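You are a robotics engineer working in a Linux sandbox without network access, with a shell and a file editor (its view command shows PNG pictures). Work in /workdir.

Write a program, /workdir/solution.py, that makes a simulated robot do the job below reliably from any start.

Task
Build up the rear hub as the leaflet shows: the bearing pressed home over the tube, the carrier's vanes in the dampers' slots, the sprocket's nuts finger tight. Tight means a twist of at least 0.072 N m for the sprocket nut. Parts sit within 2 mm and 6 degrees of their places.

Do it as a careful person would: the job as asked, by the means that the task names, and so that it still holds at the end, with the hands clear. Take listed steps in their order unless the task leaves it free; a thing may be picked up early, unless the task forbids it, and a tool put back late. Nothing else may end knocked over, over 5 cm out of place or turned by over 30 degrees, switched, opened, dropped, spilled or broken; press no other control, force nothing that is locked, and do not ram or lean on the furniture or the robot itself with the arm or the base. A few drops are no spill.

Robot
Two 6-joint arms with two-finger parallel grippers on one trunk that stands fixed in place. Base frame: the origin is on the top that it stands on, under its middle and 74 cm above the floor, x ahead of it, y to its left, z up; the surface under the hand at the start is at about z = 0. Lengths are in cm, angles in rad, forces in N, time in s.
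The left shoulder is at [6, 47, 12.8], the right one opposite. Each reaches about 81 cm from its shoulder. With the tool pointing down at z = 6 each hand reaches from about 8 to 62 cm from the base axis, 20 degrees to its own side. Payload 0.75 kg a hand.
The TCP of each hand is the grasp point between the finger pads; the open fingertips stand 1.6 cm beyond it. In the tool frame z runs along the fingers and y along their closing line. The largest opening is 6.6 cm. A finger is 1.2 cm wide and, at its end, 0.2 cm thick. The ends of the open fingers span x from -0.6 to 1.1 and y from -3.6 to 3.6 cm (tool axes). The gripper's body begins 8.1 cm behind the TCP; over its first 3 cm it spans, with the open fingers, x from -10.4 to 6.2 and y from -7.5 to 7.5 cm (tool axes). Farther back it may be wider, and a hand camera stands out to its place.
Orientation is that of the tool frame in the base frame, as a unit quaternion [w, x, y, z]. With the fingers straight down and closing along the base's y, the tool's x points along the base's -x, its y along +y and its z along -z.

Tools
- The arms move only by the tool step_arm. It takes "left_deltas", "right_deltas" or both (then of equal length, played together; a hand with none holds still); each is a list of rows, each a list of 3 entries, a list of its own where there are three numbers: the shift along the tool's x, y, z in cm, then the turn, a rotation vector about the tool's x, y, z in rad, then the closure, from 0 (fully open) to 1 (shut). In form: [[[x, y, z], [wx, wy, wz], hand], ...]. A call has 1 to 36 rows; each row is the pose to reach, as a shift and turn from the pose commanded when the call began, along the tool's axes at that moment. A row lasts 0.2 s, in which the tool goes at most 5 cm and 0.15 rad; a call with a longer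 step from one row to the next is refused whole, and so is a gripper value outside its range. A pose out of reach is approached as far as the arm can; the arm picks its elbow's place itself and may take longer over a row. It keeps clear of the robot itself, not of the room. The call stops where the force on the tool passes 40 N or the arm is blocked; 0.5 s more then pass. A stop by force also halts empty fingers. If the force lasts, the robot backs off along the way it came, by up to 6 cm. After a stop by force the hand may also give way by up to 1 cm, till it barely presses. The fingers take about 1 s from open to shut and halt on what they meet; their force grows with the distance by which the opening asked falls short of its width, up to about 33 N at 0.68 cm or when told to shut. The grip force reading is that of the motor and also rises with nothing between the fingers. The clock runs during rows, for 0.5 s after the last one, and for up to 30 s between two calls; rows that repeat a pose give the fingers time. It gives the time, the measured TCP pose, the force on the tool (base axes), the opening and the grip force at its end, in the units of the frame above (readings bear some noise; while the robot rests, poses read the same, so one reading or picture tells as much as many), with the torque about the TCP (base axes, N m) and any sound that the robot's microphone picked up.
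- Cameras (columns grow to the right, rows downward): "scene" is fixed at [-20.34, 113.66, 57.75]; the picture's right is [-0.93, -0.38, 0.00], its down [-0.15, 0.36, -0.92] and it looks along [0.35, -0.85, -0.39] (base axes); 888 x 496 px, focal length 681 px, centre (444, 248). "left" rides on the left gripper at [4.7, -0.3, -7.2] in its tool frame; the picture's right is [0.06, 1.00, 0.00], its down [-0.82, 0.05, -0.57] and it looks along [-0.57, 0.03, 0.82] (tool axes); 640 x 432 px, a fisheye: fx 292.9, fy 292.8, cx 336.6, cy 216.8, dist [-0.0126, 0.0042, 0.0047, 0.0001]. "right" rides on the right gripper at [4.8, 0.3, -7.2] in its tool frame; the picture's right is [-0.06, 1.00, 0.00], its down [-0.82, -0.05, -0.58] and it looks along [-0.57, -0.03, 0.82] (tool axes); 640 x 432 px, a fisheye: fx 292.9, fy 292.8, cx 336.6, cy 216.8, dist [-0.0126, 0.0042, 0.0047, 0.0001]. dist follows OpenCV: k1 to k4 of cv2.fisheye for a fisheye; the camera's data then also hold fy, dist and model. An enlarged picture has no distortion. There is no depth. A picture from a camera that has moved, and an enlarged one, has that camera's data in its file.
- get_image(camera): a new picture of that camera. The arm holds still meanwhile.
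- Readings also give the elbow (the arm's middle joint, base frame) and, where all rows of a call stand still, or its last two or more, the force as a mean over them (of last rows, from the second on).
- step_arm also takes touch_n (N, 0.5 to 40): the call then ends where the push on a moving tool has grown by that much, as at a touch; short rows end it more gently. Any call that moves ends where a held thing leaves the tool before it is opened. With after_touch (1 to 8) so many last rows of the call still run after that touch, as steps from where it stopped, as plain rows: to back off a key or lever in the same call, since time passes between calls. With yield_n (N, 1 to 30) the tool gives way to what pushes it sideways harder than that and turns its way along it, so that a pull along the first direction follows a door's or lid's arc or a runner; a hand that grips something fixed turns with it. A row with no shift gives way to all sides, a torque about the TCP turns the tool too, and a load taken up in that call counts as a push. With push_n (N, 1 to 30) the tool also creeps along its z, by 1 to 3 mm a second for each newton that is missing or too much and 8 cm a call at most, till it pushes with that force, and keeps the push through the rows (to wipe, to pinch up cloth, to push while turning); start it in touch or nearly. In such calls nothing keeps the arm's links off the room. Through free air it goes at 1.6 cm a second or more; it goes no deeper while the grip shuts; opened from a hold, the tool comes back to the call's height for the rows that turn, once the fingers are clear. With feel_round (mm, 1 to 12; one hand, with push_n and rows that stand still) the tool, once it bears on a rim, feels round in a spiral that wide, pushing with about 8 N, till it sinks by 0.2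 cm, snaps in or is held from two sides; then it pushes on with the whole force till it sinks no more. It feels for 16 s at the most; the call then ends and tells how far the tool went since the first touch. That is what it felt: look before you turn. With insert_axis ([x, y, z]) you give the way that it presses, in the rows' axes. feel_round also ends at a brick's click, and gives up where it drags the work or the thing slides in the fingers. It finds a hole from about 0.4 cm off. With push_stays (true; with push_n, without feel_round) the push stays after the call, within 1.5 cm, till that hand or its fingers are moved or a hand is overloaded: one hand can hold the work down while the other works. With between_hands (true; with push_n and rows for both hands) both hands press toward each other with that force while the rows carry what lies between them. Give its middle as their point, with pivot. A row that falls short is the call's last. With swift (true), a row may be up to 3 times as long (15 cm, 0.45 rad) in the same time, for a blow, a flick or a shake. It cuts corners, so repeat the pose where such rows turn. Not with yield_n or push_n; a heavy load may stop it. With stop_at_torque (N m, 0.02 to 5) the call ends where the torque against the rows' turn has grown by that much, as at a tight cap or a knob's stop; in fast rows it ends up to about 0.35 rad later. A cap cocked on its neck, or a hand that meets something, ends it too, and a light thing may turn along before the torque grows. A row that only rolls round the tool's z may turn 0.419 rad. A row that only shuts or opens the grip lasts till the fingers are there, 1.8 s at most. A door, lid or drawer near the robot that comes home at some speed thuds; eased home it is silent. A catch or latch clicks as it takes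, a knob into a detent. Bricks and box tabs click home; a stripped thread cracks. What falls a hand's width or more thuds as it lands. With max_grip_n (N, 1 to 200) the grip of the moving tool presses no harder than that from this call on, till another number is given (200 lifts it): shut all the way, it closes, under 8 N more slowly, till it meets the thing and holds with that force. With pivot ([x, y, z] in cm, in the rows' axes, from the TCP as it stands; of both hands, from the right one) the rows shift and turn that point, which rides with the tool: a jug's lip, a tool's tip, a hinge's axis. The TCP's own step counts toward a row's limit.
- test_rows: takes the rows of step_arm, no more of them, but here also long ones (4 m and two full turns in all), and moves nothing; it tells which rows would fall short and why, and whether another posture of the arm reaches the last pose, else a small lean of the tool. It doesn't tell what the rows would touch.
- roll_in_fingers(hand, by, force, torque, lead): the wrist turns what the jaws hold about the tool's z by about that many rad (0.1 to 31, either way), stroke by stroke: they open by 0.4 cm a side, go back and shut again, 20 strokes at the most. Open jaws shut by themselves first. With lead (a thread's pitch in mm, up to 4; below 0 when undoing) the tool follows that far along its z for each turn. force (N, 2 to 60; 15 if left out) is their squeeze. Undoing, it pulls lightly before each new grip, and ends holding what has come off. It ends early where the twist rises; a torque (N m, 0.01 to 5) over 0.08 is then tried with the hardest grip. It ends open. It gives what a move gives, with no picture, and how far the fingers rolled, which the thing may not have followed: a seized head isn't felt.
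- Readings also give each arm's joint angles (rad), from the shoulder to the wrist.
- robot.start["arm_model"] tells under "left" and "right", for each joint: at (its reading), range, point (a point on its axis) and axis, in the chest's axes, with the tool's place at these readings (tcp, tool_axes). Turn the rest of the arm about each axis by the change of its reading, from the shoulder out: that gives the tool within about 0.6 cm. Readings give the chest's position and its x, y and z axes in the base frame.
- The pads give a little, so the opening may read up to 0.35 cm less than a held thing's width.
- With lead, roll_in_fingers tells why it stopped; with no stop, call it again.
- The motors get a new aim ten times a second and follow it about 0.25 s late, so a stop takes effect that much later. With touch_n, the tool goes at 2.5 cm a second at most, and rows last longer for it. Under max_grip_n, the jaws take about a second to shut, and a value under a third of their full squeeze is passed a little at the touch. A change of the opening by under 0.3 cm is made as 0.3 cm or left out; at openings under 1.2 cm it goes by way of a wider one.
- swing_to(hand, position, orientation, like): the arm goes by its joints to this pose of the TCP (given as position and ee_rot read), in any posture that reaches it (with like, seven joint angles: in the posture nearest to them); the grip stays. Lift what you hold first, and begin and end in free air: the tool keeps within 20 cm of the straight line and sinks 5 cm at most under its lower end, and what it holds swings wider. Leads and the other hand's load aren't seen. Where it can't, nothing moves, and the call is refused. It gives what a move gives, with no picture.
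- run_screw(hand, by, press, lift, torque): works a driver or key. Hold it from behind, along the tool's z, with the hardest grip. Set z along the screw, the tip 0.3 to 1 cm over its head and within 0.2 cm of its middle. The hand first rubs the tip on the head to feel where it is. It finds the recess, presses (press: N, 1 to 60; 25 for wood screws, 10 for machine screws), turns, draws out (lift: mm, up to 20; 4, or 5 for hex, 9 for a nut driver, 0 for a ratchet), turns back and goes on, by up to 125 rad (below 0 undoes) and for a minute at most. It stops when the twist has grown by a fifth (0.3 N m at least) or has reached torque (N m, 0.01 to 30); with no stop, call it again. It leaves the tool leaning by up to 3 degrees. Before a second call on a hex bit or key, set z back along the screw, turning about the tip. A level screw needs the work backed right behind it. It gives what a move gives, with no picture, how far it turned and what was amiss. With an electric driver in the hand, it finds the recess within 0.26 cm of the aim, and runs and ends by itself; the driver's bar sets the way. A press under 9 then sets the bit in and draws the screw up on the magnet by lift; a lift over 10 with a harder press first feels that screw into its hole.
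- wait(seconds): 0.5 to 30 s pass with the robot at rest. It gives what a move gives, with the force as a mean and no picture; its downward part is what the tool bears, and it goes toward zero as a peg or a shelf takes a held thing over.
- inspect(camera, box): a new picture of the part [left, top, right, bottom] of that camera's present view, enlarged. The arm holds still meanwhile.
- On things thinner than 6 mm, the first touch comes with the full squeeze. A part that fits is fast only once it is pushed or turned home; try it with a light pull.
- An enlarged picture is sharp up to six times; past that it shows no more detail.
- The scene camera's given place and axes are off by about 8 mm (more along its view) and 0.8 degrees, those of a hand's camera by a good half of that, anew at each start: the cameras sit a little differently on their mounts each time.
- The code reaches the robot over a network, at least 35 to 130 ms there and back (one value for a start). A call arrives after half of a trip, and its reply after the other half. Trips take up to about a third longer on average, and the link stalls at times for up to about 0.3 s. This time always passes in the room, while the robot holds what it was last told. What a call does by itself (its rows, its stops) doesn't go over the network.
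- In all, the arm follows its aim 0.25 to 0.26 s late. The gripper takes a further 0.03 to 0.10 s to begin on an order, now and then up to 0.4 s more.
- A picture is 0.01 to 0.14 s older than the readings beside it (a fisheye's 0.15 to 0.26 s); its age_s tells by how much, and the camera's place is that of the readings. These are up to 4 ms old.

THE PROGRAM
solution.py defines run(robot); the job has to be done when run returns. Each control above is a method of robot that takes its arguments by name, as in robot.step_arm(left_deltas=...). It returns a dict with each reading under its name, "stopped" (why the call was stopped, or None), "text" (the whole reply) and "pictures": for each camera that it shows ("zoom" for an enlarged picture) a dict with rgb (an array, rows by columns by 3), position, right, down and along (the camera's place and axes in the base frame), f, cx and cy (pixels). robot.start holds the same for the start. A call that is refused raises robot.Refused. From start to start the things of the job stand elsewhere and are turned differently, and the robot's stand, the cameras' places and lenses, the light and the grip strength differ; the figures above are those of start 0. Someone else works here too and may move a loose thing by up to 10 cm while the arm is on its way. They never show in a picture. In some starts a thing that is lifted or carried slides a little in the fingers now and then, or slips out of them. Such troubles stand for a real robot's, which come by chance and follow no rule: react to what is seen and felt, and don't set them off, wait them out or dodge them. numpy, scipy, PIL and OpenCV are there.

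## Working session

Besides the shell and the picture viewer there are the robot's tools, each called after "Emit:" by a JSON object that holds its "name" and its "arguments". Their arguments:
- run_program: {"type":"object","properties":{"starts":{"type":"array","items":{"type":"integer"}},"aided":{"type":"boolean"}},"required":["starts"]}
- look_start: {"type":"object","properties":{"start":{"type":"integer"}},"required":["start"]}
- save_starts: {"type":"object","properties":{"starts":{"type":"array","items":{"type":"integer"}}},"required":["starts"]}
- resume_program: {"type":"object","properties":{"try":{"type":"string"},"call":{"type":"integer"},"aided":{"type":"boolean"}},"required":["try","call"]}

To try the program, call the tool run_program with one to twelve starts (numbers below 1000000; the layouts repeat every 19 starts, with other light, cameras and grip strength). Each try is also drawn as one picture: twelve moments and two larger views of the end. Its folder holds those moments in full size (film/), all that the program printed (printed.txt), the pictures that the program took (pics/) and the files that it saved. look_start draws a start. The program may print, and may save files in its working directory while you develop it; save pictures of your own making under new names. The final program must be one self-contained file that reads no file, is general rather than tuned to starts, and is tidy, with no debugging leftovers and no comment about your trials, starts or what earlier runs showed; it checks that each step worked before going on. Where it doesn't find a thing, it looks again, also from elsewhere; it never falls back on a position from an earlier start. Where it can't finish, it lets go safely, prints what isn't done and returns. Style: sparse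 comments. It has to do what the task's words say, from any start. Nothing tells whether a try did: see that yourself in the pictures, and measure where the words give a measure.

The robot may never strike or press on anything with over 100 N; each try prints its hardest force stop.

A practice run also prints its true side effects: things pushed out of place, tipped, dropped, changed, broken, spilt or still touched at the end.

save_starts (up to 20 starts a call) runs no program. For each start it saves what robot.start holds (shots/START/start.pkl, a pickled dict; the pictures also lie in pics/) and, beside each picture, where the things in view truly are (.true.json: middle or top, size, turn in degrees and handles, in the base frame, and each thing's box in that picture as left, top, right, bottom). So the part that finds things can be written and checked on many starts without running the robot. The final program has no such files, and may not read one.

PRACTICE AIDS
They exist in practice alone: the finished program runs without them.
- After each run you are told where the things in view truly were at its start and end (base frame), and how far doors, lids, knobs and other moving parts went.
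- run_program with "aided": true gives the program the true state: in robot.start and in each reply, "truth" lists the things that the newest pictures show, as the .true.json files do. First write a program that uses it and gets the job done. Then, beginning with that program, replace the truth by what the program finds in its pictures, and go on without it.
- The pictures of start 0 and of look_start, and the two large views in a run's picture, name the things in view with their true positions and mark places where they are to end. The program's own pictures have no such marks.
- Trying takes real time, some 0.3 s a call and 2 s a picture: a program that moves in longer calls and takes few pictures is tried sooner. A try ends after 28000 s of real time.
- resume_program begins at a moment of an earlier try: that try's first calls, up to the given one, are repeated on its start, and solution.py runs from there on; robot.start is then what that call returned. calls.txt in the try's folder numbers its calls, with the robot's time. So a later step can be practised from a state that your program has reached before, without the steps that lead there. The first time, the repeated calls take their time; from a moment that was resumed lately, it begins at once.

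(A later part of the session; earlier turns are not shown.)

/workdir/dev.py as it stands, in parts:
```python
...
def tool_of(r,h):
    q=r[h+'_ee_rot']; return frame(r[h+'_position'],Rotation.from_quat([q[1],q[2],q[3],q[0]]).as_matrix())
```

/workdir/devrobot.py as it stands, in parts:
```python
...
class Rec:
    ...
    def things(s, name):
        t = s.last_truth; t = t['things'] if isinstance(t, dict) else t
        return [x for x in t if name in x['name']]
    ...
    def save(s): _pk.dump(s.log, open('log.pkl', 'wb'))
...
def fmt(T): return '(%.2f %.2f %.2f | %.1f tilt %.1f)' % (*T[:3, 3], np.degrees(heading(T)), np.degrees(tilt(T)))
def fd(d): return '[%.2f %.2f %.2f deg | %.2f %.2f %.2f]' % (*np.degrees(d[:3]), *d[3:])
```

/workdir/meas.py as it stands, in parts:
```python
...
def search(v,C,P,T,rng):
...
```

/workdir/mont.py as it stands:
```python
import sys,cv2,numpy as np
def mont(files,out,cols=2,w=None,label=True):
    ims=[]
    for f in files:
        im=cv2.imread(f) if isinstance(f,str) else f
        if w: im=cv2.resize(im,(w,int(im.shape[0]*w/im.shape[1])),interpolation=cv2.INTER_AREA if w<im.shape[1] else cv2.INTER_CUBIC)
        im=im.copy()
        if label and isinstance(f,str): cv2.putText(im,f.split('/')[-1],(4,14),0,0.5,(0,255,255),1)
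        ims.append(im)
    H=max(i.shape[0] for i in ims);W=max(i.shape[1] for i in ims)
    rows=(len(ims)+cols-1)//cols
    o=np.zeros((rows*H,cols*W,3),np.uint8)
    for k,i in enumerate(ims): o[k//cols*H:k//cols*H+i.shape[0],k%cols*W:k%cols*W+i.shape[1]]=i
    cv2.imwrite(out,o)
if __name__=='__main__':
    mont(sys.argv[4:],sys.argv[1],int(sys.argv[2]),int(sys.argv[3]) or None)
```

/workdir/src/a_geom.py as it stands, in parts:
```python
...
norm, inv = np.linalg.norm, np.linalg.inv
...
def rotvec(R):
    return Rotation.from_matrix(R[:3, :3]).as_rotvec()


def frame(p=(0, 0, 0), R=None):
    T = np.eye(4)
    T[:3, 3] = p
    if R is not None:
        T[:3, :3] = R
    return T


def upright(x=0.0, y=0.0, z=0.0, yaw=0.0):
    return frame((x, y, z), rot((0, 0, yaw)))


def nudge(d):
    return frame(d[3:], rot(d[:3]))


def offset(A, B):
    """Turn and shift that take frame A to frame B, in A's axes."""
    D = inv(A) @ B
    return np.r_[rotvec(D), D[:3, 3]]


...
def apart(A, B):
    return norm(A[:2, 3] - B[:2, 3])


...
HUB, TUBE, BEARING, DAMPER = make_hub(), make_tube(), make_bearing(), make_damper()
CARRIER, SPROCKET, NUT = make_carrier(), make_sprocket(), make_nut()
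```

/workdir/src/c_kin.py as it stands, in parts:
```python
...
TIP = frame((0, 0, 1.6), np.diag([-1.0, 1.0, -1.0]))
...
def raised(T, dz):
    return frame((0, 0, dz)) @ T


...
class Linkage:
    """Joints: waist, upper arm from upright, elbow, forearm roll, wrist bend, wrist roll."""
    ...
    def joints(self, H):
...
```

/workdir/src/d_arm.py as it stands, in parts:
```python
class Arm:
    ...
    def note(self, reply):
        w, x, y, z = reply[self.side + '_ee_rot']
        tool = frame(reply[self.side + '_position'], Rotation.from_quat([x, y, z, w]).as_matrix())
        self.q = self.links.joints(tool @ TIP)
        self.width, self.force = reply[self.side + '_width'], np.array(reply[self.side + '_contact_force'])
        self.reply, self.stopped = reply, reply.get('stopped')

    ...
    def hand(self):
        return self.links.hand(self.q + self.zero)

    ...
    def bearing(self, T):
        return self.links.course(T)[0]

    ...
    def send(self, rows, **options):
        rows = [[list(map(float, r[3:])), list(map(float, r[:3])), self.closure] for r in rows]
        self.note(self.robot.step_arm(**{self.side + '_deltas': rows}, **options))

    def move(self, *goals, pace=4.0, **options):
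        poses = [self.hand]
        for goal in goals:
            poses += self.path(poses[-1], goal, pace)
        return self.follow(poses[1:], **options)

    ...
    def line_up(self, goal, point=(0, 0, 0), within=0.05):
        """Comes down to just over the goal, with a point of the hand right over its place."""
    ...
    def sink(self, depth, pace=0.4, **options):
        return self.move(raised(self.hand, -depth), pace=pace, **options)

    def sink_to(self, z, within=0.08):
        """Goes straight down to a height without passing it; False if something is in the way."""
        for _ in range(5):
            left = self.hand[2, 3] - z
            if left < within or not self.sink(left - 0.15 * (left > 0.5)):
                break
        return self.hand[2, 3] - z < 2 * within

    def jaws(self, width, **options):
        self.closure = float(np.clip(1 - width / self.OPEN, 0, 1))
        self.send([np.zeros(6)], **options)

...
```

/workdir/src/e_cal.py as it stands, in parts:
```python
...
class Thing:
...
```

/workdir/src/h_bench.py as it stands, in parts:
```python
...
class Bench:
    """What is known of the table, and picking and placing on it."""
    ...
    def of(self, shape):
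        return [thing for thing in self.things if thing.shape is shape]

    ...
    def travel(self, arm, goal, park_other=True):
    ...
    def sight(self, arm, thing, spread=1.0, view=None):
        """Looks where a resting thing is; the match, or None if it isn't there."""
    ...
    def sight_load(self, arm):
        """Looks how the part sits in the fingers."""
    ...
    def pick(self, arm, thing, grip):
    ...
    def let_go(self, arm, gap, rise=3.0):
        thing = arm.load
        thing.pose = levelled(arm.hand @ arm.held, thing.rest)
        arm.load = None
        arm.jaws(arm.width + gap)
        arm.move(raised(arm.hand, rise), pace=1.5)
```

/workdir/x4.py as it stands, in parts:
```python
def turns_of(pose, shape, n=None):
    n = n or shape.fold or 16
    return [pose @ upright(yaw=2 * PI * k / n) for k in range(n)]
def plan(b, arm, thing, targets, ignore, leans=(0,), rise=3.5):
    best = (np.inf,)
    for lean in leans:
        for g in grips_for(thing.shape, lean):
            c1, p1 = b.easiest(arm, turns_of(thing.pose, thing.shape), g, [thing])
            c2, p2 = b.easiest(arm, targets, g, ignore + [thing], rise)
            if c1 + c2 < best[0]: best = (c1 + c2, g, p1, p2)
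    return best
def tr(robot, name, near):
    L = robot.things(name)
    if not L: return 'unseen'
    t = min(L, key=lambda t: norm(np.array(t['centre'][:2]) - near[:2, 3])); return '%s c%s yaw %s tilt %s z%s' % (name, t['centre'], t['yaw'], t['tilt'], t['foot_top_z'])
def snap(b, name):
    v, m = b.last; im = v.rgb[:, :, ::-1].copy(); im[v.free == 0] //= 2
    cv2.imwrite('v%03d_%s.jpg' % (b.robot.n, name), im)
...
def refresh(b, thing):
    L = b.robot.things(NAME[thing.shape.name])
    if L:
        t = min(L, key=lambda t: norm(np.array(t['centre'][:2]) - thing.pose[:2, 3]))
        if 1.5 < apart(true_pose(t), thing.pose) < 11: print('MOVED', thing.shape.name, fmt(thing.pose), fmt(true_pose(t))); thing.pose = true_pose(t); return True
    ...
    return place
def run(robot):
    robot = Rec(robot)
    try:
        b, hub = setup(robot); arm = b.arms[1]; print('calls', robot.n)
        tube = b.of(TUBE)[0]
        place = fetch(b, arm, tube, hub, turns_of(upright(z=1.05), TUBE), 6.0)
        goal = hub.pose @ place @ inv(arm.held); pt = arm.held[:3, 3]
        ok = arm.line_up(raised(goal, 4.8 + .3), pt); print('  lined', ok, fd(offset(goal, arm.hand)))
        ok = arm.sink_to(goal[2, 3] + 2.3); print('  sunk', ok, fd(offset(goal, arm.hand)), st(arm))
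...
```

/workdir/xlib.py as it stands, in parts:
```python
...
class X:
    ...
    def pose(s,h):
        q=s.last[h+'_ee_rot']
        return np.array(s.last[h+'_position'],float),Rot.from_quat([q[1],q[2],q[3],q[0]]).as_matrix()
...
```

View /workdir/start0/pics/000_scene.png

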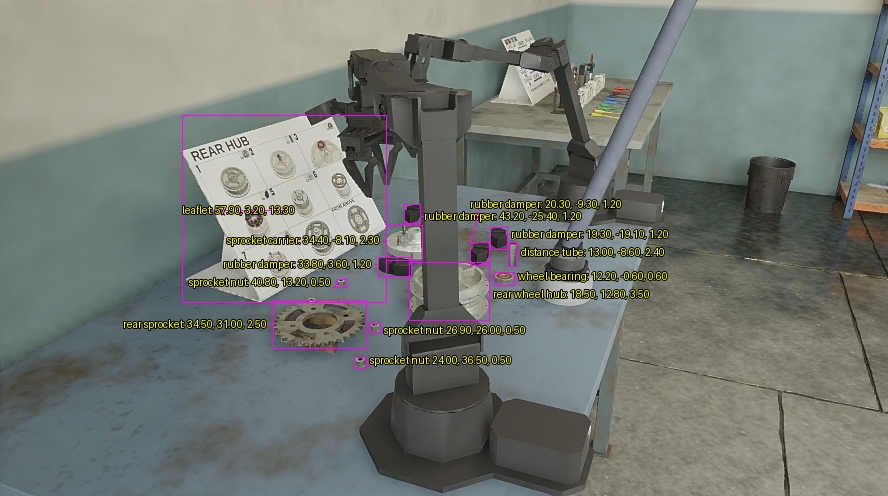

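```bash
cd /workdir && cat lay.py dev.py && python3 lay.py; ls runs/013_start8 runs/013_start8/film; cat shots/0/pics/000_scene.true.json | head -c 3000
```

```text
import json,glob,numpy as np,pickle
def layout(s):
    th={}
    for f in glob.glob(f'/workdir/shots/{s}/pics/*.true.json'):
        d=json.load(open(f))
        L=d['things'] if isinstance(d,dict) else d
        for t in L: th[(t['name'],round(t['centre'][0]),round(t['centre'][1]))]=t
    return [v for k,v in sorted(th.items())]
if __name__=='__main__':
  for s in range(19):
    out=[]
    for v in layout(s):
        c=np.array(v['centre'][:2]); l=np.linalg.norm(c-(6,47)); r=np.linalg.norm(c-(6,-47))
        n={'distance tube':'T','leaflet':'LF','rear sprocket':'S','rear wheel hub':'H','rubber damper':'d','sprocket carrier':'C','sprocket nut':'n','wheel bearing':'B'}[v['name']]
        out.append(f"{n}({c[0]:.0f},{c[1]:.0f}|{l:.0f}/{r:.0f})" if n!='LF' else f"LF({c[0]:.0f},{c[1]:.0f})")
    print(s,' '.join(out))
import os
os.environ.setdefault('OMP_NUM_THREADS','1'); os.environ.setdefault('OPENBLAS_NUM_THREADS','1')
import glob, json, pickle
for _f in sorted(glob.glob('/workdir/src/[a-y]_*.py')): exec(compile(open(_f).read(),_f,'exec'))
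from mont import mont
np.set_printoptions(suppress=True,linewidth=170,precision=3)
def loadpic(f):
    d=json.load(open(f.replace('.png','.json'))); d['rgb']=cv2.imread(f)[:,:,::-1].copy(); return d
def loadlog(d):
    L=pickle.load(open(d+'/log.pkl','rb')); fs=sorted(f for f in glob.glob(d+'/pics/*.png') if not os.path.basename(f).startswith('000')); k=0; last={}; out=[]
    for n,kw,r in L:
        if 'left_position' in r: last=r
        if n in('inspect','get_image'): out.append((fs[k],kw,r,last)); k+=1
    return L,out
def overlay(v,items,col=(0,255,0)):
    im=v.rgb[:,:,::-1].copy()
    for sh,C in items:
        for u in v.outline(sh,C,[o for o in items if o[1] is not C])[1]: cv2.circle(im,(int(round(u[0])),int(round(u[1]))),1,col,-1)
    return im
def tool_of(r,h):
    q=r[h+'_ee_rot']; return frame(r[h+'_position'],Rotation.from_quat([q[1],q[2],q[3],q[0]]).as_matrix())
0 T(13,-9|56/39) LF(58,3) S(34,31|33/83) H(18,13|36/61) d(19,-19|67/31) d(20,-9|58/40) d(34,4|52/58) d(43,-25|81/43) C(34,-8|62/48) n(24,36|21/85) n(27,26|30/76) n(41,13|49/70) n(42,22|43/78) B(12,-1|48/47)
1 T(16,2|47/49) LF(52,8) S(30,26|32/77) H(29,9|45/61) d(7,-10|57/37) d(10,-20|67/27) d(36,-29|81/35) d(42,-19|76/46) C(28,-13|64/41) n(8,32|15/79) n(11,8|39/56) n(20,37|17/85) B(20,-34|82/19)
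2 T(40,-22|77/43) LF(62,4) S(34,21|39/74) H(31,-8|60/47) d(7,-15|62/32) d(14,1|46/49) d(32,-27|78/33) d(44,-15|73/49) C(50,-38|96/45) n(8,25|22/72) n(33,8|48/61) n(40,8|52/64) n(48,1|62/64) B(14,10|37/58)
3 T(19,-40|88/15) LF(58,-13) S(34,11|46/65) H(38,-7|63/52) d(14,-27|75/21) d(21,-12|61/38) d(32,-44|95/26) d(43,-42|97/37) C(32,-26|78/33) n(14,-18|65/30) n(19,-4|53/44) n(36,24|39/77) n(44,13|51/71) B(20,7|43/56)
4 T(8,10|37/57) LF(67,12) S(40,26|40/80) H(43,2|59/62) d(26,-31|80/26) d(28,-5|57/47) d(29,-19|70/36) d(41,-38|92/36) C(43,-20|76/46) n(20,-7|56/42) n(23,8|43/57) n(25,25|29/74) n(40,18|45/73) B(29,11|42/63)
5 T(22,-24|73/28) LF(66,8) S(40,26|40/80) H(42,8|53/66) d(16,3|45/51) d(37,-42|95/32) d(47,-36|92/43) d(49,-16|76/53) C(34,-12|66/45) n(19,-13|61/37) n(26,7|45/57) n(29,39|24/89) n(47,28|45/85) B(27,16|37/67)
6 T(20,-8|57/41) LF(60,14) S(34,26|35/78) H(28,6|46/57) d(8,-12|59/35) d(13,-30|77/19) d(29,-29|79/29) d(49,-27|85/48) C(40,-12|68/49) n(11,-4|51/43) n(11,20|27/67) n(20,34|19/82) n(36,18|42/72) B(44,-35|90/39)
7 T(7,12|35/59) LF(57,19) S(34,31|33/83) H(32,12|43/64) d(14,-18|66/30) d(18,-37|85/16) d(50,-15|76/55) d(57,-26|89/55) C(32,-10|63/45) n(5,18|30/65) n(11,28|19/76) n(17,11|38/59) n(28,43|22/92) B(7,7|40/54)
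8 T(21,2|47/51) LF(66,-6) S(40,16|46/71) H(33,-6|60/49) d(14,-33|80/16) d(23,-24|73/29) d(29,-33|83/27) d(39,-40|93/34) C(45,-25|82/45) n(10,-9|56/38) n(18,15|34/63) n(29,12|42/63) n(32,27|33/78) B(13,0|47/48)
9 T(23,-25|74/28) LF(63,-6) S(40,16|46/71) H(30,-5|57/49) d(11,-25|72/22) d(25,-45|94/19) d(42,-49|102/36) d(47,-1|63/62) C(35,-26|79/36) n(11,20|28/67) n(31,30|30/81) n(49,6|60/69) n(49,20|50/80) B(42,-41|95/37)
10 T(35,-44|96/29) LF(65,-16) S(40,16|46/71) H(14,13|35/61) d(9,-8|55/39) d(21,-26|74/26) d(21,-5|54/44) d(50,-38|96/45) C(39,-24|78/41) n(23,25|27/74) n(29,22|34/73) n(33,2|53/55) n(45,0|61/61) B(37,-36|89/33)
11 T(38,-43|96/33) LF(66,-2) S(40,16|46/71) H(30,-5|57/48) d(22,-41|89/18) d(22,-31|80/22) d(22,-19|68/32) d(44,-8|66/55) C(44,-24|80/45) n(15,-1|49/47) n(19,-1|49/48) n(28,32|27/81) n(53,5|63/70) B(39,-38|91/34)
12 T(31,-33|84/29) LF(58,-6) S(34,21|39/74) H(33,4|51/57) d(20,-13|62/37) d(21,-29|78/23) d(40,-41|94/35) d(46,-35|91/42) C(32,-16|68/41) n(15,1|47/49) n(16,23|26/70) n(22,6|44/56) n(35,28|34/81) B(20,0|49/50)
13 T(6,-8|55/39) LF(67,7) S(40,26|40/80) H(19,-0|49/49) d(24,-30|79/24) d(35,-37|88/31) d(41,-18|74/45) d(47,-37|94/43) C(44,-3|63/58) n(23,26|27/75) n(26,33|25/82) n(27,27|29/77) n(43,41|37/95) B(22,-14|63/37)
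14 T(17,-21|69/28) LF(54,-6) S(34,11|46/65) H(26,-8|58/44) d(21,-47|95/15) d(24,-39|87/20) d(36,-40|92/31) d(38,-60|111/34) C(34,-26|78/35) n(19,26|25/74) n(23,17|35/66) n(39,-14|69/47) n(40,-3|61/56) B(6,-27|74/20)
15 T(26,10|42/61) LF(67,6) S(40,21|42/76) H(34,0|55/55) d(12,-14|61/34) d(18,-32|80/19) d(38,-41|94/33) d(41,-31|86/38) C(40,-18|74/44) n(18,9|40/58) n(23,-1|50/49) n(23,28|26/77) n(47,2|61/64) B(48,-6|68/59)
16 T(46,17|50/76) LF(65,9) S(40,31|37/85) H(32,10|45/63) d(29,-13|65/41) d(31,-39|89/27) d(36,-28|80/36) d(60,-26|91/58) C(43,-8|67/54) n(9,29|18/76) n(21,12|38/61) n(21,32|22/80) n(45,46|39/101) B(15,-8|56/40)
17 T(18,19|31/67) LF(62,-2) S(40,26|40/80) H(27,7|45/58) d(22,-24|72/28) d(25,-34|83/23) d(36,-33|85/33) d(52,-39|97/47) C(41,-18|74/45) n(15,7|41/55) n(21,38|18/86) n(26,23|31/73) n(53,24|52/85) B(23,-9|58/42)
18 T(33,-47|98/27) LF(66,-8) S(40,16|46/71) H(40,-3|60/56) d(14,-13|60/35) d(25,-37|86/21) d(25,-25|74/29) d(41,-37|91/37) C(42,-20|76/45) n(9,10|37/57) n(22,-4|53/47) n(24,4|46/54) n(27,-3|54/49) B(43,-53|107/37)
runs/013_start8:
calls.txt
film
film.png
log.pkl
pics
printed.txt
solution.py
state.pkl

runs/013_start8/film:
00_0s.png
01_17s.png
02_33s.png
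03_56s.png
04_74s.png
05_92s.png
06_111s.png
07_131s.png
08_153s.png
09_192s.png
10_225s.png
11_262s.png
{"time_s": 0.0, "things": [{"name": "rear wheel hub", "centre": [18.5, 12.8, 3.5], "size": [14.4, 14.4, 7.0], "yaw": -74.0, "tilt": 0, "foot_top_z": [0.0, 7.1], "box": [409, 262, 489, 320]}, {"name": "distance tube", "centre": [13.0, -8.6, 2.4], "size": [1.7, 1.6, 4.8], "yaw": -28.0, "tilt": 0, "foot_top_z": [0.0, 4.8], "box": [508, 242, 517, 266]}, {"name": "rubber damper", "centre": [33.8, 3.6, 1.2], "size": [3.7, 7.6, 2.4], "yaw": 88.0, "tilt": 0, "foot_top_z": [0.0, 2.4], "box": [378, 257, 411, 276]}, {"name": "rubber damper", "centre": [43.2, -25.4, 1.2], "size": [3.7, 7.6, 2.4], "yaw": -170.0, "tilt": 0, "foot_top_z": [0.0, 2.4], "box": [404, 204, 420, 223]}, {"name": "rubber damper", "centre": [20.3, -9.3, 1.2], "size": [3.7, 7.6, 2.4], "yaw": -175.0, "tilt": 0, "foot_top_z": [0.0, 2.4], "box": [470, 242, 489, 265]}, {"name": "rubber damper", "centre": [19.3, -19.1, 1.2], "size": [3.7, 7.6, 2.4], "yaw": 21.0, "tilt": 0, "foot_top_z": [0.0, 2.4], "box": [490, 227, 507, 249]}, {"name": "sprocket carrier", "centre": [34.4, -8.1, 2.3], "size": [12.8, 12.8, 4.6], "yaw": 16.0, "tilt": 0, "foot_top_z": [0.0, 4.6], "box": [386, 225, 422, 260]}, {"name": "rear sprocket", "centre": [34.5, 31.0, 2.5], "size": [15.1, 15.1, 0.6], "yaw": -90.0, "tilt": 0, "foot_top_z": [2.2, 2.8], "box": [273, 300, 366, 348]}, {"name": "wheel bearing", "centre": [12.2, -0.6, 0.6], "size": [3.7, 3.7, 1.2], "yaw": 30.0, "tilt": 0, "foot_top_z": [0.0, 1.2], "box": [494, 272, 514, 285]}, {"name": "sprocket nut", "centre": [40.8, 13.2, 0.5], "size": [1.7, 1.5, 1.0], "yaw": -57.0, "tilt": 0, "foot_top_z": [0.0, 1.1], "box": [337, 279, 346, 287]}, {"name": "sprocket nut", "centre": [24.0, 36.5, 0.5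], "size": [1.7, 1.5, 1.0], "yaw": 72.0, "tilt": 0, "foot_top_z": [0.0, 1.1], "box": [355, 357, 366, 368]}, {"name": "sprocket nut", "centre": [26.9, 26.0, 0.5], "size": [1.7, 1.5, 1.0], "yaw": 120.0, "tilt": 0, "foot_top_z": [0.0, 1.1], "box": [370, 323, 380, 333]}, {"name": "sprocket nut", "centre": [41.7, 22.3, 0.5], "size": [1.7, 1.5, 1.0], "yaw": 8.0, "tilt": 0, "foot_top_z": [0.0, 1.1]}, {"name": "leaflet", "centre": [57.9, 3.2, 13.3], "size": [42.0, 19.3, 26.5], "yaw": -96.0, "tilt": 0, "foot_top_z": [0.0, 26.5], "box": [182, 115, 386, 302]}]}
```

```bash
cd /workdir && python3 - <<'E'
import pickle
for s,rng in ((8,range(92,109)),(14,range(104,120))):
    L=pickle.load(open(f'runs/013_start{s}/log.pkl','rb'))
    print('=====',s)
    for i in rng:
        n,kw,r=L[i]
        print(i,n,r.get('right_position'),r.get('right_contact_force'),r.get('right_moment'),[k for k in r if k not in ('stopped','text','clock','pictures','truth') and not k.startswith(('left_','right_'))], r.get('sound'))
    print(L[i-3][2]['text'])
    import re
    for i,(n,kw,r) in enumerate(L):
        t=r.get('text','')
        for line in t.split('\n'):
            if re.search('sound|click|thud|heard',line): print(i,line)
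E
cat runs/013_start8/calls.txt | sed -n 95,112p
```

```text
===== 8
92 inspect None None None ['1.18 times; it has an f, cx and cy of its own'] None
93 step_arm [32.4, -5.03, 12.72] [-0.1, 1.0, -2.0] [0.03, -0.09, 0.0] ["right joints allow a turn about the tool's z of", 'chest position', 'chest axes'] None
94 step_arm [32.45, -5.43, 10.93] [0.2, 0.6, 0.6] [-0.02, 0.03, 0.0] ["right joints allow a turn about the tool's z of", 'chest position', 'chest axes'] None
95 step_arm [32.48, -5.37, 10.65] [-0.6, -0.1, 0.9] [-0.05, 0.06, -0.03] ["right joints allow a turn about the tool's z of", 'chest position', 'chest axes'] None
96 step_arm [32.69, -5.28, 10.62] [-0.7, -0.1, 1.6] [-0.04, 0.05, -0.01] ["right joints allow a turn about the tool's z of", 'chest position', 'chest axes'] None
97 step_arm [32.65, -5.35, 10.29] [-0.4, -0.4, 1.1] [-0.06, 0.0, -0.01] ["right joints allow a turn about the tool's z of", 'chest position', 'chest axes'] None
98 step_arm [32.72, -5.35, 9.92] [-0.2, 0.7, 1.5] [-0.07, 0.05, 0.02] ["right joints allow a turn about the tool's z of", 'chest position', 'chest axes'] None
99 step_arm [32.71, -5.39, 9.36] [0.6, 0.1, 0.7] [-0.06, 0.08, -0.01] ["right joints allow a turn about the tool's z of", 'chest position', 'chest axes'] None
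100 step_arm [32.76, -5.43, 8.9] [0.2, -0.1, 4.1] [-0.13, 0.07, 0.01] ["right joints allow a turn about the tool's z of", 'chest position', 'chest axes'] None
101 step_arm [32.8, -5.4, 8.87] [-1.7, -2.4, 12.5] [-0.23, 0.1, -0.02] ["right joints allow a turn about the tool's z of", 'chest position', 'chest axes'] None
102 step_arm [32.8, -5.41, 8.87] [-2.5, -4.3, 17.0] [-0.26, 0.18, 0.01] ["right joints allow a turn about the tool's z of", 'chest position', 'chest axes'] None
103 step_arm [32.79, -5.41, 8.78] [-5.2, -7.1, 20.1] [-0.41, 0.17, -0.06] ["right joints allow a turn about the tool's z of", 'chest position', 'chest axes', 'heard'] None
104 step_arm [32.79, -5.4, 8.77] [-7.5, -10.1, 27.8] [-0.52, 0.33, 0.0] ["right joints allow a turn about the tool's z of", 'chest position', 'chest axes'] None
105 step_arm [32.79, -5.39, 8.77] [-9.7, -14.9, 33.8] [-0.6, 0.47, 0.04] ["right joints allow a turn about the tool's z of", 'chest position', 'chest axes'] None
106 step_arm [32.8, -5.42, 8.83] [-0.4, -1.2, -0.2] [0.06, -0.03, -0.05] ["right joints allow a turn about the tool's z of", 'chest position', 'chest axes', 'stops so far', 'stopped in row 2 (right hand)'] None
107 step_arm [32.78, -5.17, 14.23] [1.7, 1.2, -2.0] [0.08, 0.04, 0.0] ["right joints allow a turn about the tool's z of", 'chest position', 'chest axes', 'stops so far'] None
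108 step_arm [32.64, -5.31, 13.82] [-0.7, -0.6, 0.5] [0.07, -0.02, -0.01] ["right joints allow a turn about the tool's z of", 'chest position', 'chest axes', 'stops so far'] None
clock: 146.5
left_position: [26.94, 50.58, 24.15]
left_ee_rot: [0.006, -0.036, 0.999, 0.014]
left_contact_force: [0.3, -0.2, 0.3]
left_moment: [-0.01, -0.01, 0.0]
left_width: 6.6
left_grasp_force: 0.0
left_joint angles: [-0.143, -0.494, 0.0, 1.995, -0.028, 1.627, -0.073]
left_elbow: [-2.88, 45.7, 41.99]
right_position: [32.79, -5.39, 8.77]
right_ee_rot: [0.029, -0.443, 0.896, 0.021]
right_contact_force: [-9.7, -14.9, 33.8]
right_moment: [-0.6, 0.47, 0.04]
right_width: 3.0
right_grasp_force: 0.1
right_joint angles: [0.995, 0.482, 0.0, 1.36, 0.007, 1.23, 0.073]
right_elbow: [16.4, -30.91, 36.61]
right joints allow a turn about the tool's z of: [2.967, -3.142]
chest position: [0.02, -0.01, 12.81]
chest axes: [[1.0, 0.0, 0.0004], [0.0, 1.0, -0.0001], [-0.0004, 0.0001, 1.0]]
103 heard: snap
===== 14
104 step_arm [25.58, -7.22, 11.09] [0.1, 0.5, 1.2] [-0.06, 0.03, -0.02] ["right joints allow a turn about the tool's z of", 'chest position', 'chest axes'] None
105 step_arm [25.67, -7.14, 10.82] [-0.2, 0.5, 1.4] [-0.08, 0.02, 0.06] ["right joints allow a turn about the tool's z of", 'chest position', 'chest axes'] None
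106 step_arm [25.63, -7.15, 10.53] [-0.2, 0.6, 1.9] [-0.1, 0.02, 0.01] ["right joints allow a turn about the tool's z of", 'chest position', 'chest axes'] None
107 step_arm [25.63, -7.16, 10.39] [0.7, 0.5, 1.0] [-0.11, 0.04, 0.0] ["right joints allow a turn about the tool's z of", 'chest position', 'chest axes'] None
108 step_arm [25.71, -7.1, 10.18] [1.3, 0.4, 1.6] [-0.1, 0.03, 0.0] ["right joints allow a turn about the tool's z of", 'chest position', 'chest axes'] None
109 step_arm [25.33, -7.09, 10.01] [0.0, 0.4, 0.0] [0.0, -0.06, -0.01] ["right joints allow a turn about the tool's z of", 'chest position', 'chest axes'] None
110 step_arm [25.72, -7.25, 9.99] [-0.1, -1.5, -0.3] [-0.07, -0.02, 0.01] ["right joints allow a turn about the tool's z of", 'chest position', 'chest axes'] None
111 step_arm [25.92, -7.21, 9.59] [0.6, -0.6, 0.4] [-0.09, 0.03, 0.0] ["right joints allow a turn about the tool's z of", 'chest position', 'chest axes'] None
112 step_arm [25.92, -7.21, 9.1] [-0.3, -0.3, 1.0] [-0.11, 0.05, 0.05] ["right joints allow a turn about the tool's z of", 'chest position', 'chest axes'] None
113 step_arm [25.95, -7.15, 8.89] [0.0, 0.1, 10.6] [-0.13, 0.19, 0.01] ["right joints allow a turn about the tool's z of", 'chest position', 'chest axes'] None
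114 step_arm [25.93, -7.11, 8.84] [-1.4, -4.3, 16.0] [-0.3, 0.11, 0.03] ["right joints allow a turn about the tool's z of", 'chest position', 'chest axes'] None
115 step_arm [25.93, -7.11, 8.84] [-4.3, -7.3, 22.8] [-0.44, 0.11, -0.08] ["right joints allow a turn about the tool's z of", 'chest position', 'chest axes'] None
116 step_arm [25.93, -7.12, 8.84] [-5.3, -9.8, 29.6] [-0.63, 0.05, -0.04] ["right joints allow a turn about the tool's z of", 'chest position', 'chest axes'] None
117 step_arm [25.94, -7.13, 8.88] [-0.5, -2.4, 5.6] [0.02, 0.04, -0.01] ["right joints allow a turn about the tool's z of", 'chest position', 'chest axes', 'stops so far', 'stopped in row 3 (right hand)'] None
118 step_arm [25.33, -6.74, 14.42] [0.3, 0.9, -2.0] [0.09, 0.01, -0.02] ["right joints allow a turn about the tool's z of", 'chest position', 'chest axes', 'stops so far'] None
119 step_arm [25.66, -7.27, 13.75] [0.0, -0.2, -0.2] [0.04, -0.07, 0.03] ["right joints allow a turn about the tool's z of", 'chest position', 'chest axes', 'stops so far'] None
clock: 157.4
left_position: [26.22, 50.16, 23.63]
left_ee_rot: [-0.011, 0.004, 1.0, 0.0]
left_contact_force: [-0.3, 0.3, -0.6]
left_moment: [0.0, 0.02, 0.02]
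left_width: 6.61
left_grasp_force: 0.1
left_joint angles: [-0.152, -0.497, 0.0, 2.014, -0.003, 1.646, -0.162]
left_elbow: [-3.0, 45.6, 42.02]
right_position: [25.93, -7.12, 8.84]
right_ee_rot: [0.017, -0.55, 0.835, 0.028]
right_contact_force: [-5.3, -9.8, 29.6]
right_moment: [-0.63, 0.05, -0.04]
right_width: 3.05
right_grasp_force: 0.8
right_joint angles: [1.093, 0.33, 0.0, 1.6, 0.035, 1.155, -0.087]
right_elbow: [12.99, -33.41, 39.29]
right joints allow a turn about the tool's z of: [3.142, -2.967]
chest position: [-0.02, -0.0, 12.8]
chest axes: [[1.0, 0.0, 0.0003], [0.0, 1.0, -0.0001], [-0.0003, 0.0001, 1.0]]
95 134.4 s step_arm
96 135.5 s step_arm
97 136.5 s step_arm
98 137.8 s step_arm
99 139.0 s step_arm
100 140.2 s step_arm
101 141.4 s step_arm
102 142.7 s step_arm
103 144.1 s step_arm
104 145.3 s step_arm
105 146.5 s step_arm
106 147.5 s step_arm
107 148.7 s step_arm
108 149.9 s step_arm
109 150.0 s inspect
110 152.9 s step_arm
111 153.0 s inspect
112 154.1 s step_arm
```

View /workdir/runs/013_start8/film.png

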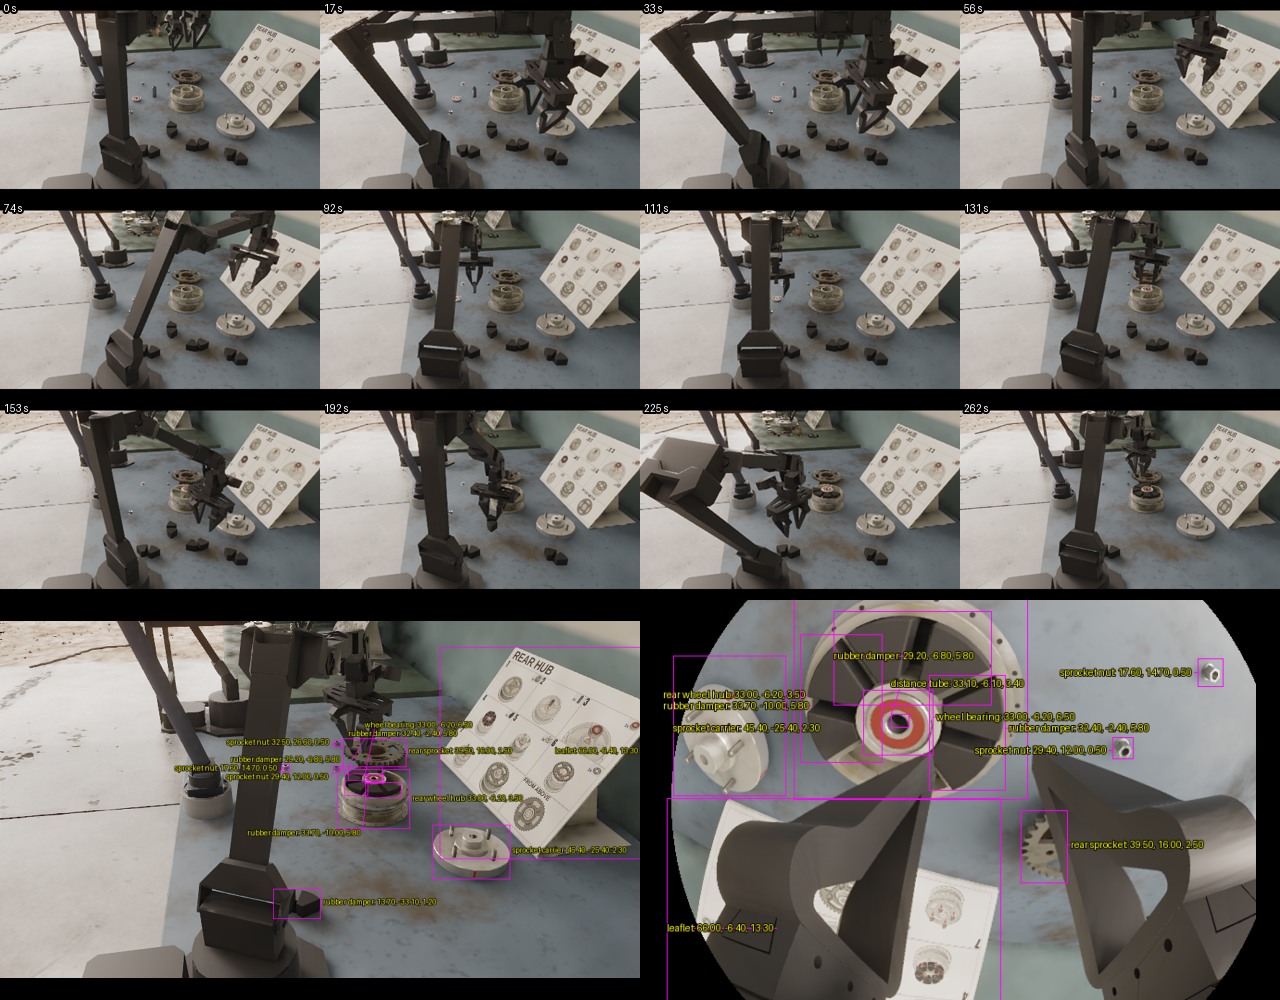

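```bash
cd /workdir
cat > f7.py <<'E'
from dev import *
for s,rng in ((8,range(97,106)),(14,range(110,117))):
    L=pickle.load(open(f'runs/013_start{s}/log.pkl','rb'))
    st=L[0][2]; lk=Linkage(st['arm_model']['right'],st['chest position'])
    cmd=None
    for i in rng:
        n,kw,r=L[i]; T=tool_of(r,'right'); q=lk.joints(T@TIP)
        if cmd is None: cmd=T; 
        else:
            row=kw['right_deltas'][-1]; cmd=cmd@nudge(np.r_[row[1],row[0]])
        qc=lk.joints(cmd@TIP)
        J=np.zeros((6,6))
        for k in range(6):
            d=np.zeros(6); d[k]=1e-4; T2=lk.hand(q+d)@TIP
            J[:3,k]=(T2[:3,3]-T[:3,3])/1e-4/100; J[3:,k]=rotvec(T2[:3,:3]@T[:3,:3].T)/1e-4
        tau=J.T@np.r_[r['right_contact_force'],r['right_moment']]
        print(i,'dq mrad',np.round(1000*(qc-q),1),'tau',np.round(-tau,2))
E
python3 f7.py
```

```text
97 dq mrad [0. 0. 0. 0. 0. 0.] tau [-0.05  0.48  0.14  0.   -0.15 -0.01]
98 dq mrad [ 0.8  0.9  2.9  1.  -2.1  0.6] tau [-0.29  0.67  0.5  -0.11  0.02  0.02]
99 dq mrad [ 1.   1.8 -0.7  1.   0.6  1. ] tau [ 0.23  0.27  0.23  0.05 -0.01 -0.01]
100 dq mrad [ 2.6  4.2 -3.5  0.1  3.7  2.9] tau [ 0.1   1.88  1.09  0.05 -0.1   0.01]
101 dq mrad [ 2.6  8.1  6.1  1.2 -8.1  2.5] tau [-0.04  5.82  2.7  -0.01 -0.7  -0.02]
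102 dq mrad [ 2.4 19.3  4.4  1.9 -8.6  2.2] tau [ 0.1   7.9   3.44  0.02 -1.09  0.01]
103 dq mrad [  2.1  23.5  11.5   2.1 -20.   -5.4] tau [-0.2   9.15  3.19 -0.06 -1.94 -0.06]
104 dq mrad [  1.5  32.4  13.4   3.5 -24.6  -3.7] tau [-0.42 12.63  4.31 -0.17 -2.74 -0.  ]
105 dq mrad [  1.7  39.2  19.4   2.6 -34.5   1.3] tau [-0.09 15.25  4.53 -0.1  -3.82  0.03]
110 dq mrad [0. 0. 0. 0. 0. 0.] tau [ 0.25 -0.23 -0.55  0.17 -0.33  0.01]
111 dq mrad [ 3.4  3.9 -0.8  0.2  7.   1. ] tau [ 0.36  0.08 -0.05  0.16 -0.14 -0.  ]
112 dq mrad [ 3.4  3.9 -0.5  0.1  6.7  1.3] tau [-0.11  0.31  0.05 -0.01 -0.2   0.05]
113 dq mrad [ 5.   6.2  6.  -3.9 -0.3  7.2] tau [-0.03  4.52  2.9  -0.17 -0.1  -0.  ]
114 dq mrad [ 4.4 15.   8.1 -4.6 -4.   7. ] tau [ 0.27  6.64  2.99  0.1  -1.05  0.02]
115 dq mrad [  4.7  22.6  14.   -5.5 -14.8   7.6] tau [-0.18  9.39  3.64 -0.14 -1.9  -0.09]
116 dq mrad [  4.2  32.7  15.9  -4.1 -20.6   3.8] tau [-0.12 12.17  4.69  0.03 -2.47 -0.04]
```

```bash
cd /workdir && cat mk.sh && tail -5 runs/013_start14/calls.txt && python3 - <<'E'
import re
s=open('x4.py').read()
i=s.index('def run(robot)')
open('x4a.py','w').write(s[:i]+'''
SHAPES = {s.name: s for s in (HUB, TUBE, BEARING, DAMPER, CARRIER, SPROCKET, NUT)}
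def resume(robot, first, state):
    L = _pk.load(open('/workdir/runs/%s/log.pkl' % first, 'rb')); S = _pk.load(open('/workdir/runs/%s/state.pkl' % state, 'rb'))
    now = robot.start; start = dict(L[0][2]); start['pictures'] = {c: dict(p, rgb=np.zeros((432, 640, 3), np.uint8)) for c, p in start['pictures'].items()}
    robot.start = start; b = Bench(robot)
    for a, (z, m) in zip(b.arms, S['cal']):
        a.zero, a.mount = z, m; a.note(now); a.closure = float(np.clip(1 - a.width / 6.6, 0, 1))
    for n, p, r in S['things']: t = Thing(SHAPES[n], p); t.rest = r; b.things.append(t)
    b.leaflet = S['leaflet']
    return b, b.things[0]
def keep(b):
    _pk.dump(dict(cal=[(a.zero, a.mount) for a in b.arms], things=[(t.shape.name, t.pose, t.rest) for t in b.things], leaflet=b.leaflet), open('state.pkl', 'wb'))
''')
E
cat > x5.py <<'E'
STIFF = np.array([400, 370, 165, 100, 100, 100.0])
def torques(arm, F):
    tip = arm.links.hand(arm.q)[:3, 3]
    return np.array([(arm.links.hand(arm.q + 1e-4 * e)[:3, 3] - tip) @ F for e in np.eye(6)]) * 100
def bear(arm, force, rows):
    a, lead = arm.slack, torques(arm, np.array([0, 0, -force])) / STIFF
    origin = arm.links.hand(arm.q + a) @ TIP
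    R = [offset(origin, arm.links.hand(arm.q + a + (lead - a) * (k + 1) / rows) @ TIP) for k in range(rows)]
    q = arm.q; arm.send(R + R[-1:] * 2); arm.slack = lead * (not arm.stopped) + (q - arm.q) * (not arm.stopped)
def run(robot):
    robot = Rec(robot)
    try:
        b, hub = resume(robot, '013_start14', '013_start14'); arm = b.arms[1]; b.arms[0].parked = True
        arm.closure = 1 - 3.0 / 6.6; P = upright(*hub.pose[:2, 3], hub.top, arm.bearing(hub.pose)) @ frame((.32, 0, 0))
        arm.line_up(raised(P, .6)); arm.sink_to(hub.top + .15)
        for f, n in ((10, 2), (20, 2), (28, 2), (35, 2), (48, 1), (58, 1)):
            bear(arm, f, n); print('  press', f, fd(offset(P, arm.hand)), st(arm), arm.reply.get('heard'))
            if arm.reply.get('heard'): break
        if not arm.stopped: bear(arm, 0, 2)
        arm.move(raised(P, 5)); arm.move(raised(P, 5)); b.sight(arm, hub); print('  ', tr(robot, 'bearing', hub.pose))
        c = b.of(CARRIER)[0]
        for k in range(3):
            p = plan(b, arm, c, turns_of(hub.pose @ upright(z=5.4), CARRIER), [t for t in b.things if apart(t.pose, hub.pose) < 7], (0,), 5)
            _, g, c.pose, target = p; place = inv(hub.pose) @ target
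            ok = b.pick(arm, c, g); print('pick', ok, 'score %.2f' % b.last[1].score, st(arm), fmt(c.pose), fd(offset(c.pose @ g.pose, arm.hand)))
            if ok: break
            arm.jaws(g.opening); arm.move(raised(arm.hand, 5)); robot.get_image(camera=arm.side); refresh(b, c)
        arm.move(raised(arm.hand, 2.5), pace=1); h0 = arm.held; m = b.sight_load(arm); snap(b, 'held')
        print('  held %.2f' % b.last[1].score, fd(offset(h0, arm.held)), st(arm))
        b.travel(arm, raised(hub.pose @ place @ inv(arm.held), 5)); h0 = arm.held; m = b.sight_load(arm); snap(b, 'held')
        print('  held %.2f' % b.last[1].score, fd(offset(h0, arm.held)), st(arm))
        robot.get_image(camera='right'); robot.get_image(camera='scene')
        goal = hub.pose @ place @ inv(arm.held); pt = arm.held[:3, 3]
        ok = arm.line_up(raised(goal, 1.9), pt); print('  lined', ok, fd(offset(goal, arm.hand)), robot.n)
        for k in range(12):
            arm.sink(.4); print('  sink', fd(offset(goal, arm.hand)), st(arm), arm.reply.get('heard'))
            if arm.force[2] > 10: break
        b.let_go(arm, 1.2, 4); b.sight(arm, c); snap(b, 'placed'); print('  ', tr(robot, 'carrier', hub.pose), tr(robot, 'hub', hub.pose), fmt(c.pose))
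        robot.get_image(camera='right'); robot.get_image(camera='scene')
        keep(b); print('calls', robot.n)
    finally:
        robot.save()
E
./mk.sh devrobot.py x2a.py x4a.py x5.py
```

```text
#!/bin/bash
# mk.sh extra...  builds solution.py from src + extras
cd /workdir; cat src/[a-y]_*.py "$@" > solution.py; python3 -m py_compile solution.py
220 291.3 s step_arm
221 292.5 s step_arm
222 293.6 s step_arm
223 295.6 s step_arm
224 295.7 s inspect
```

Emit:
{"name": "resume_program", "arguments": {"try": "013_start14", "call": 223, "aided": true}}

```text
start 14: the program ran to its end; ended at 342 s after 42 calls; force stops 1, the hardest at 42 N; side effects: none; picture: runs/014_start14/film.png
truly, at the start (base frame, cm): rear wheel hub middle [25.8, -7.9, 3.5], turned 112.0 degrees; distance tube middle [16.9, -21.1, 2.4], turned 180.0 degrees; rubber damper middle [24.0, -38.6, 1.2], turned -100.0 degrees; rubber damper middle [36.2, -39.9, 1.2], turned -42.0 degrees; rubber damper middle [20.6, -47.1, 1.2], turned 106.0 degrees; rubber damper middle [37.6, -59.9, 1.2], turned -14.0 degrees; sprocket carrier middle [34.2, -25.8, 2.3], turned 178.0 degrees; rear sprocket middle [34.5, 11.0, 2.5], turned -90.0 degrees; wheel bearing middle [5.5, -26.6, 0.6], turned -72.0 degrees; sprocket nut middle [22.8, 16.6, 0.5], turned 21.0 degrees; sprocket nut middle [18.8, 25.5, 0.5], turned -95.0 degrees; sprocket nut middle [39.4, -13.5, 0.5], turned 166.0 degrees; sprocket nut middle [40.2, -3.0, 0.5], turned -93.0 degrees; leaflet middle [54.4, -6.5, 13.3], turned -90.0 degrees
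truly, at the end (base frame, cm): rear wheel hub middle [25.8, -7.9, 3.5], turned 112.0 degrees; distance tube middle [25.8, -8.0, 3.4], turned 175.0 degrees; rubber damper middle [27.3, -11.5, 5.8], turned -68.0 degrees; rubber damper middle [29.5, -6.5, 5.8], turned 22.0 degrees; rubber damper middle [22.2, -9.4, 5.8], turned -158.0 degrees; rubber damper middle [24.4, -4.4, 5.8], turned 111.0 degrees; sprocket carrier middle [25.8, -7.9, 7.7], turned -158.0 degrees; rear sprocket middle [34.5, 11.0, 2.5], turned -90.0 degrees; wheel bearing middle [25.8, -7.9, 6.5], turned -105.0 degrees; sprocket nut middle [22.8, 16.6, 0.5], turned 21.0 degrees; sprocket nut middle [18.8, 25.5, 0.5], turned -95.0 degrees; sprocket nut middle [39.4, -13.5, 0.5], turned 166.0 degrees; sprocket nut middle [40.2, -3.0, 0.5], turned -93.0 degrees; leaflet middle [54.4, -6.5, 13.3], turned -90.0 degrees
  press 10 [-0.04 -0.40 0.02 deg | -0.05 0.02 0.07] w 2.97 F [1.5 1.5 8.6]  None
  press 20 [-0.12 -0.75 0.13 deg | -0.12 0.03 0.08] w 2.97 F [ 2.6  7.2 16.6]  None
  press 28 [-0.16 -1.26 0.30 deg | -0.13 0.04 0.06] w 2.97 F [ 4.1 10.  25.1]  None
  press 35 [-0.26 -1.88 -0.20 deg | -0.15 0.06 -0.03] w 2.97 F [ 5.3  9.6 33.8]  snap
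   bearing c[25.8, -7.9, 6.5] yaw -105.0 tilt 0 z[5.9, 7.1]
pick True score 0.74 w 3.44 F [ 0.2 -0.2  5.8]  (33.97 -26.09 -0.01 | -2.9 tilt 0.0) [-0.07 -0.45 -0.44 deg | -0.12 0.06 -0.03]
  held 0.71 [0.26 -0.12 -0.15 deg | 0.00 0.04 0.00] w 3.44 F [ 0.7  0.  -6.4] 
  held 0.75 [-0.23 -0.16 0.07 deg | 0.01 -0.01 0.01] w 3.44 F [-0.8 -3.4 -5.2] 
  lined True [0.12 0.10 -0.11 deg | 0.02 -0.00 2.26] 33
  sink [0.12 0.10 -0.09 deg | 0.08 0.03 1.74] w 3.44 F [-0.3 -0.4 -3.3]  None
  sink [0.22 0.04 -0.08 deg | 0.12 0.05 1.51] w 3.44 F [-0.3  0.3 -2.8]  None
  sink [0.17 -0.06 -0.17 deg | 0.12 0.01 1.35] w 3.44 F [-0.1 -2.   3.7]  None
  sink [0.21 -0.21 0.09 deg | 0.08 -0.02 1.27] w 3.44 F [-1.4 -4.  11.9]  None
   carrier c[25.8, -7.9, 7.7] yaw -158.0 tilt 0 z[5.4, 10.0] hub c[25.8, -7.9, 3.5] yaw 112.0 tilt 0 z[0.0, 7.1] (25.79 -7.98 0.00 | 20.9 tilt 0.0)
calls 42
```

```bash
cd /workdir && ls runs/014_start14 runs/014_start14/pics | head -40; cd runs/014_start14; python3 ../../mont.py /workdir/tmp/m.png 3 520 v*.jpg pics/*right.png
```

```text
runs/014_start14:
calls.txt
film
film.png
log.pkl
pics
printed.txt
solution.py
state.pkl
v026_held.jpg
v028_held.jpg
v040_placed.jpg

runs/014_start14/pics:
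275_zoom.json
275_zoom.png
277_zoom.json
277_zoom.png
287_zoom.json
287_zoom.png
290_zoom.json
290_zoom.png
291_right.json
291_right.png
292_scene.json
292_scene.png
302_zoom.json
302_zoom.png
303_right.json
303_right.png
304_scene.json
304_scene.png
```

View /workdir/tmp/m.png

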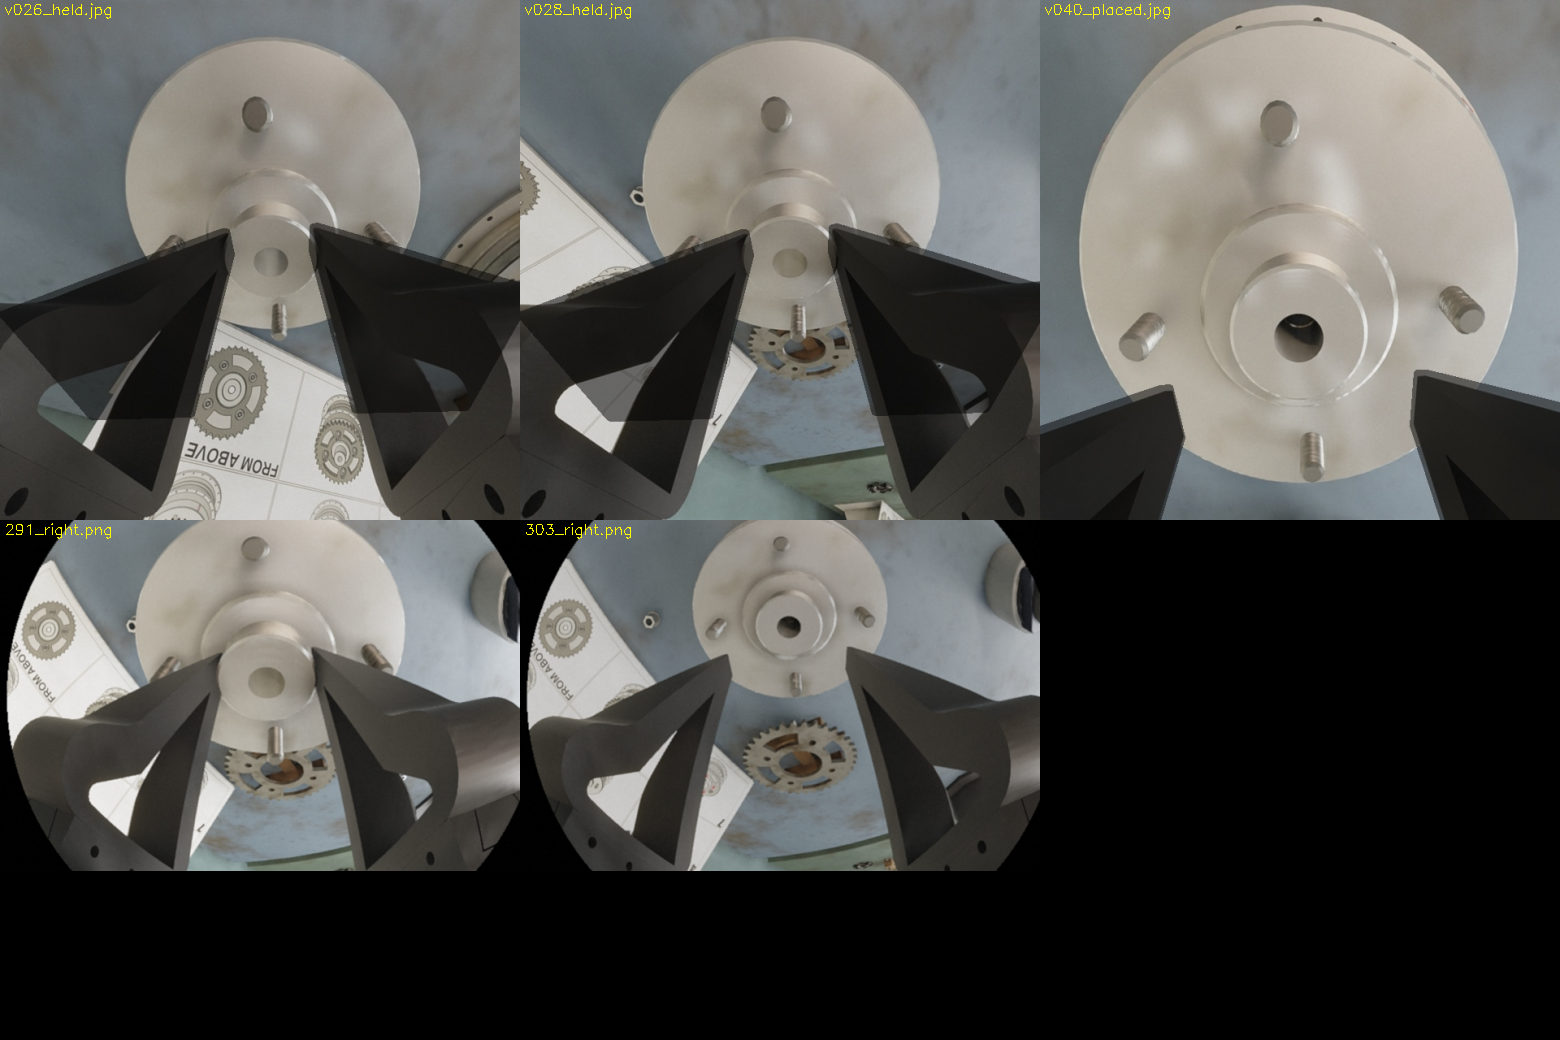

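```bash
cd /workdir && ls runs/ && ls runs/001*/pics | head -30; ls tmp | head -60
```

```text
002_start4
003_start4
004_start1
005_start1
006_start12
006_start17
006_start6
007_start6
008_start12
008_start6
009_start11
009_start16
009_start4
009_start9
010_start9
011_start16
011_start4
011_start9
012_start16
012_start4
012_start9
013_start14
013_start8
014_start14
a.png
cal.pkl
m.png
scenes0.png
scenes12.png
scenes18.png
scenes6.pngls: cannot access 'runs/001*/pics': No such file or directory
```

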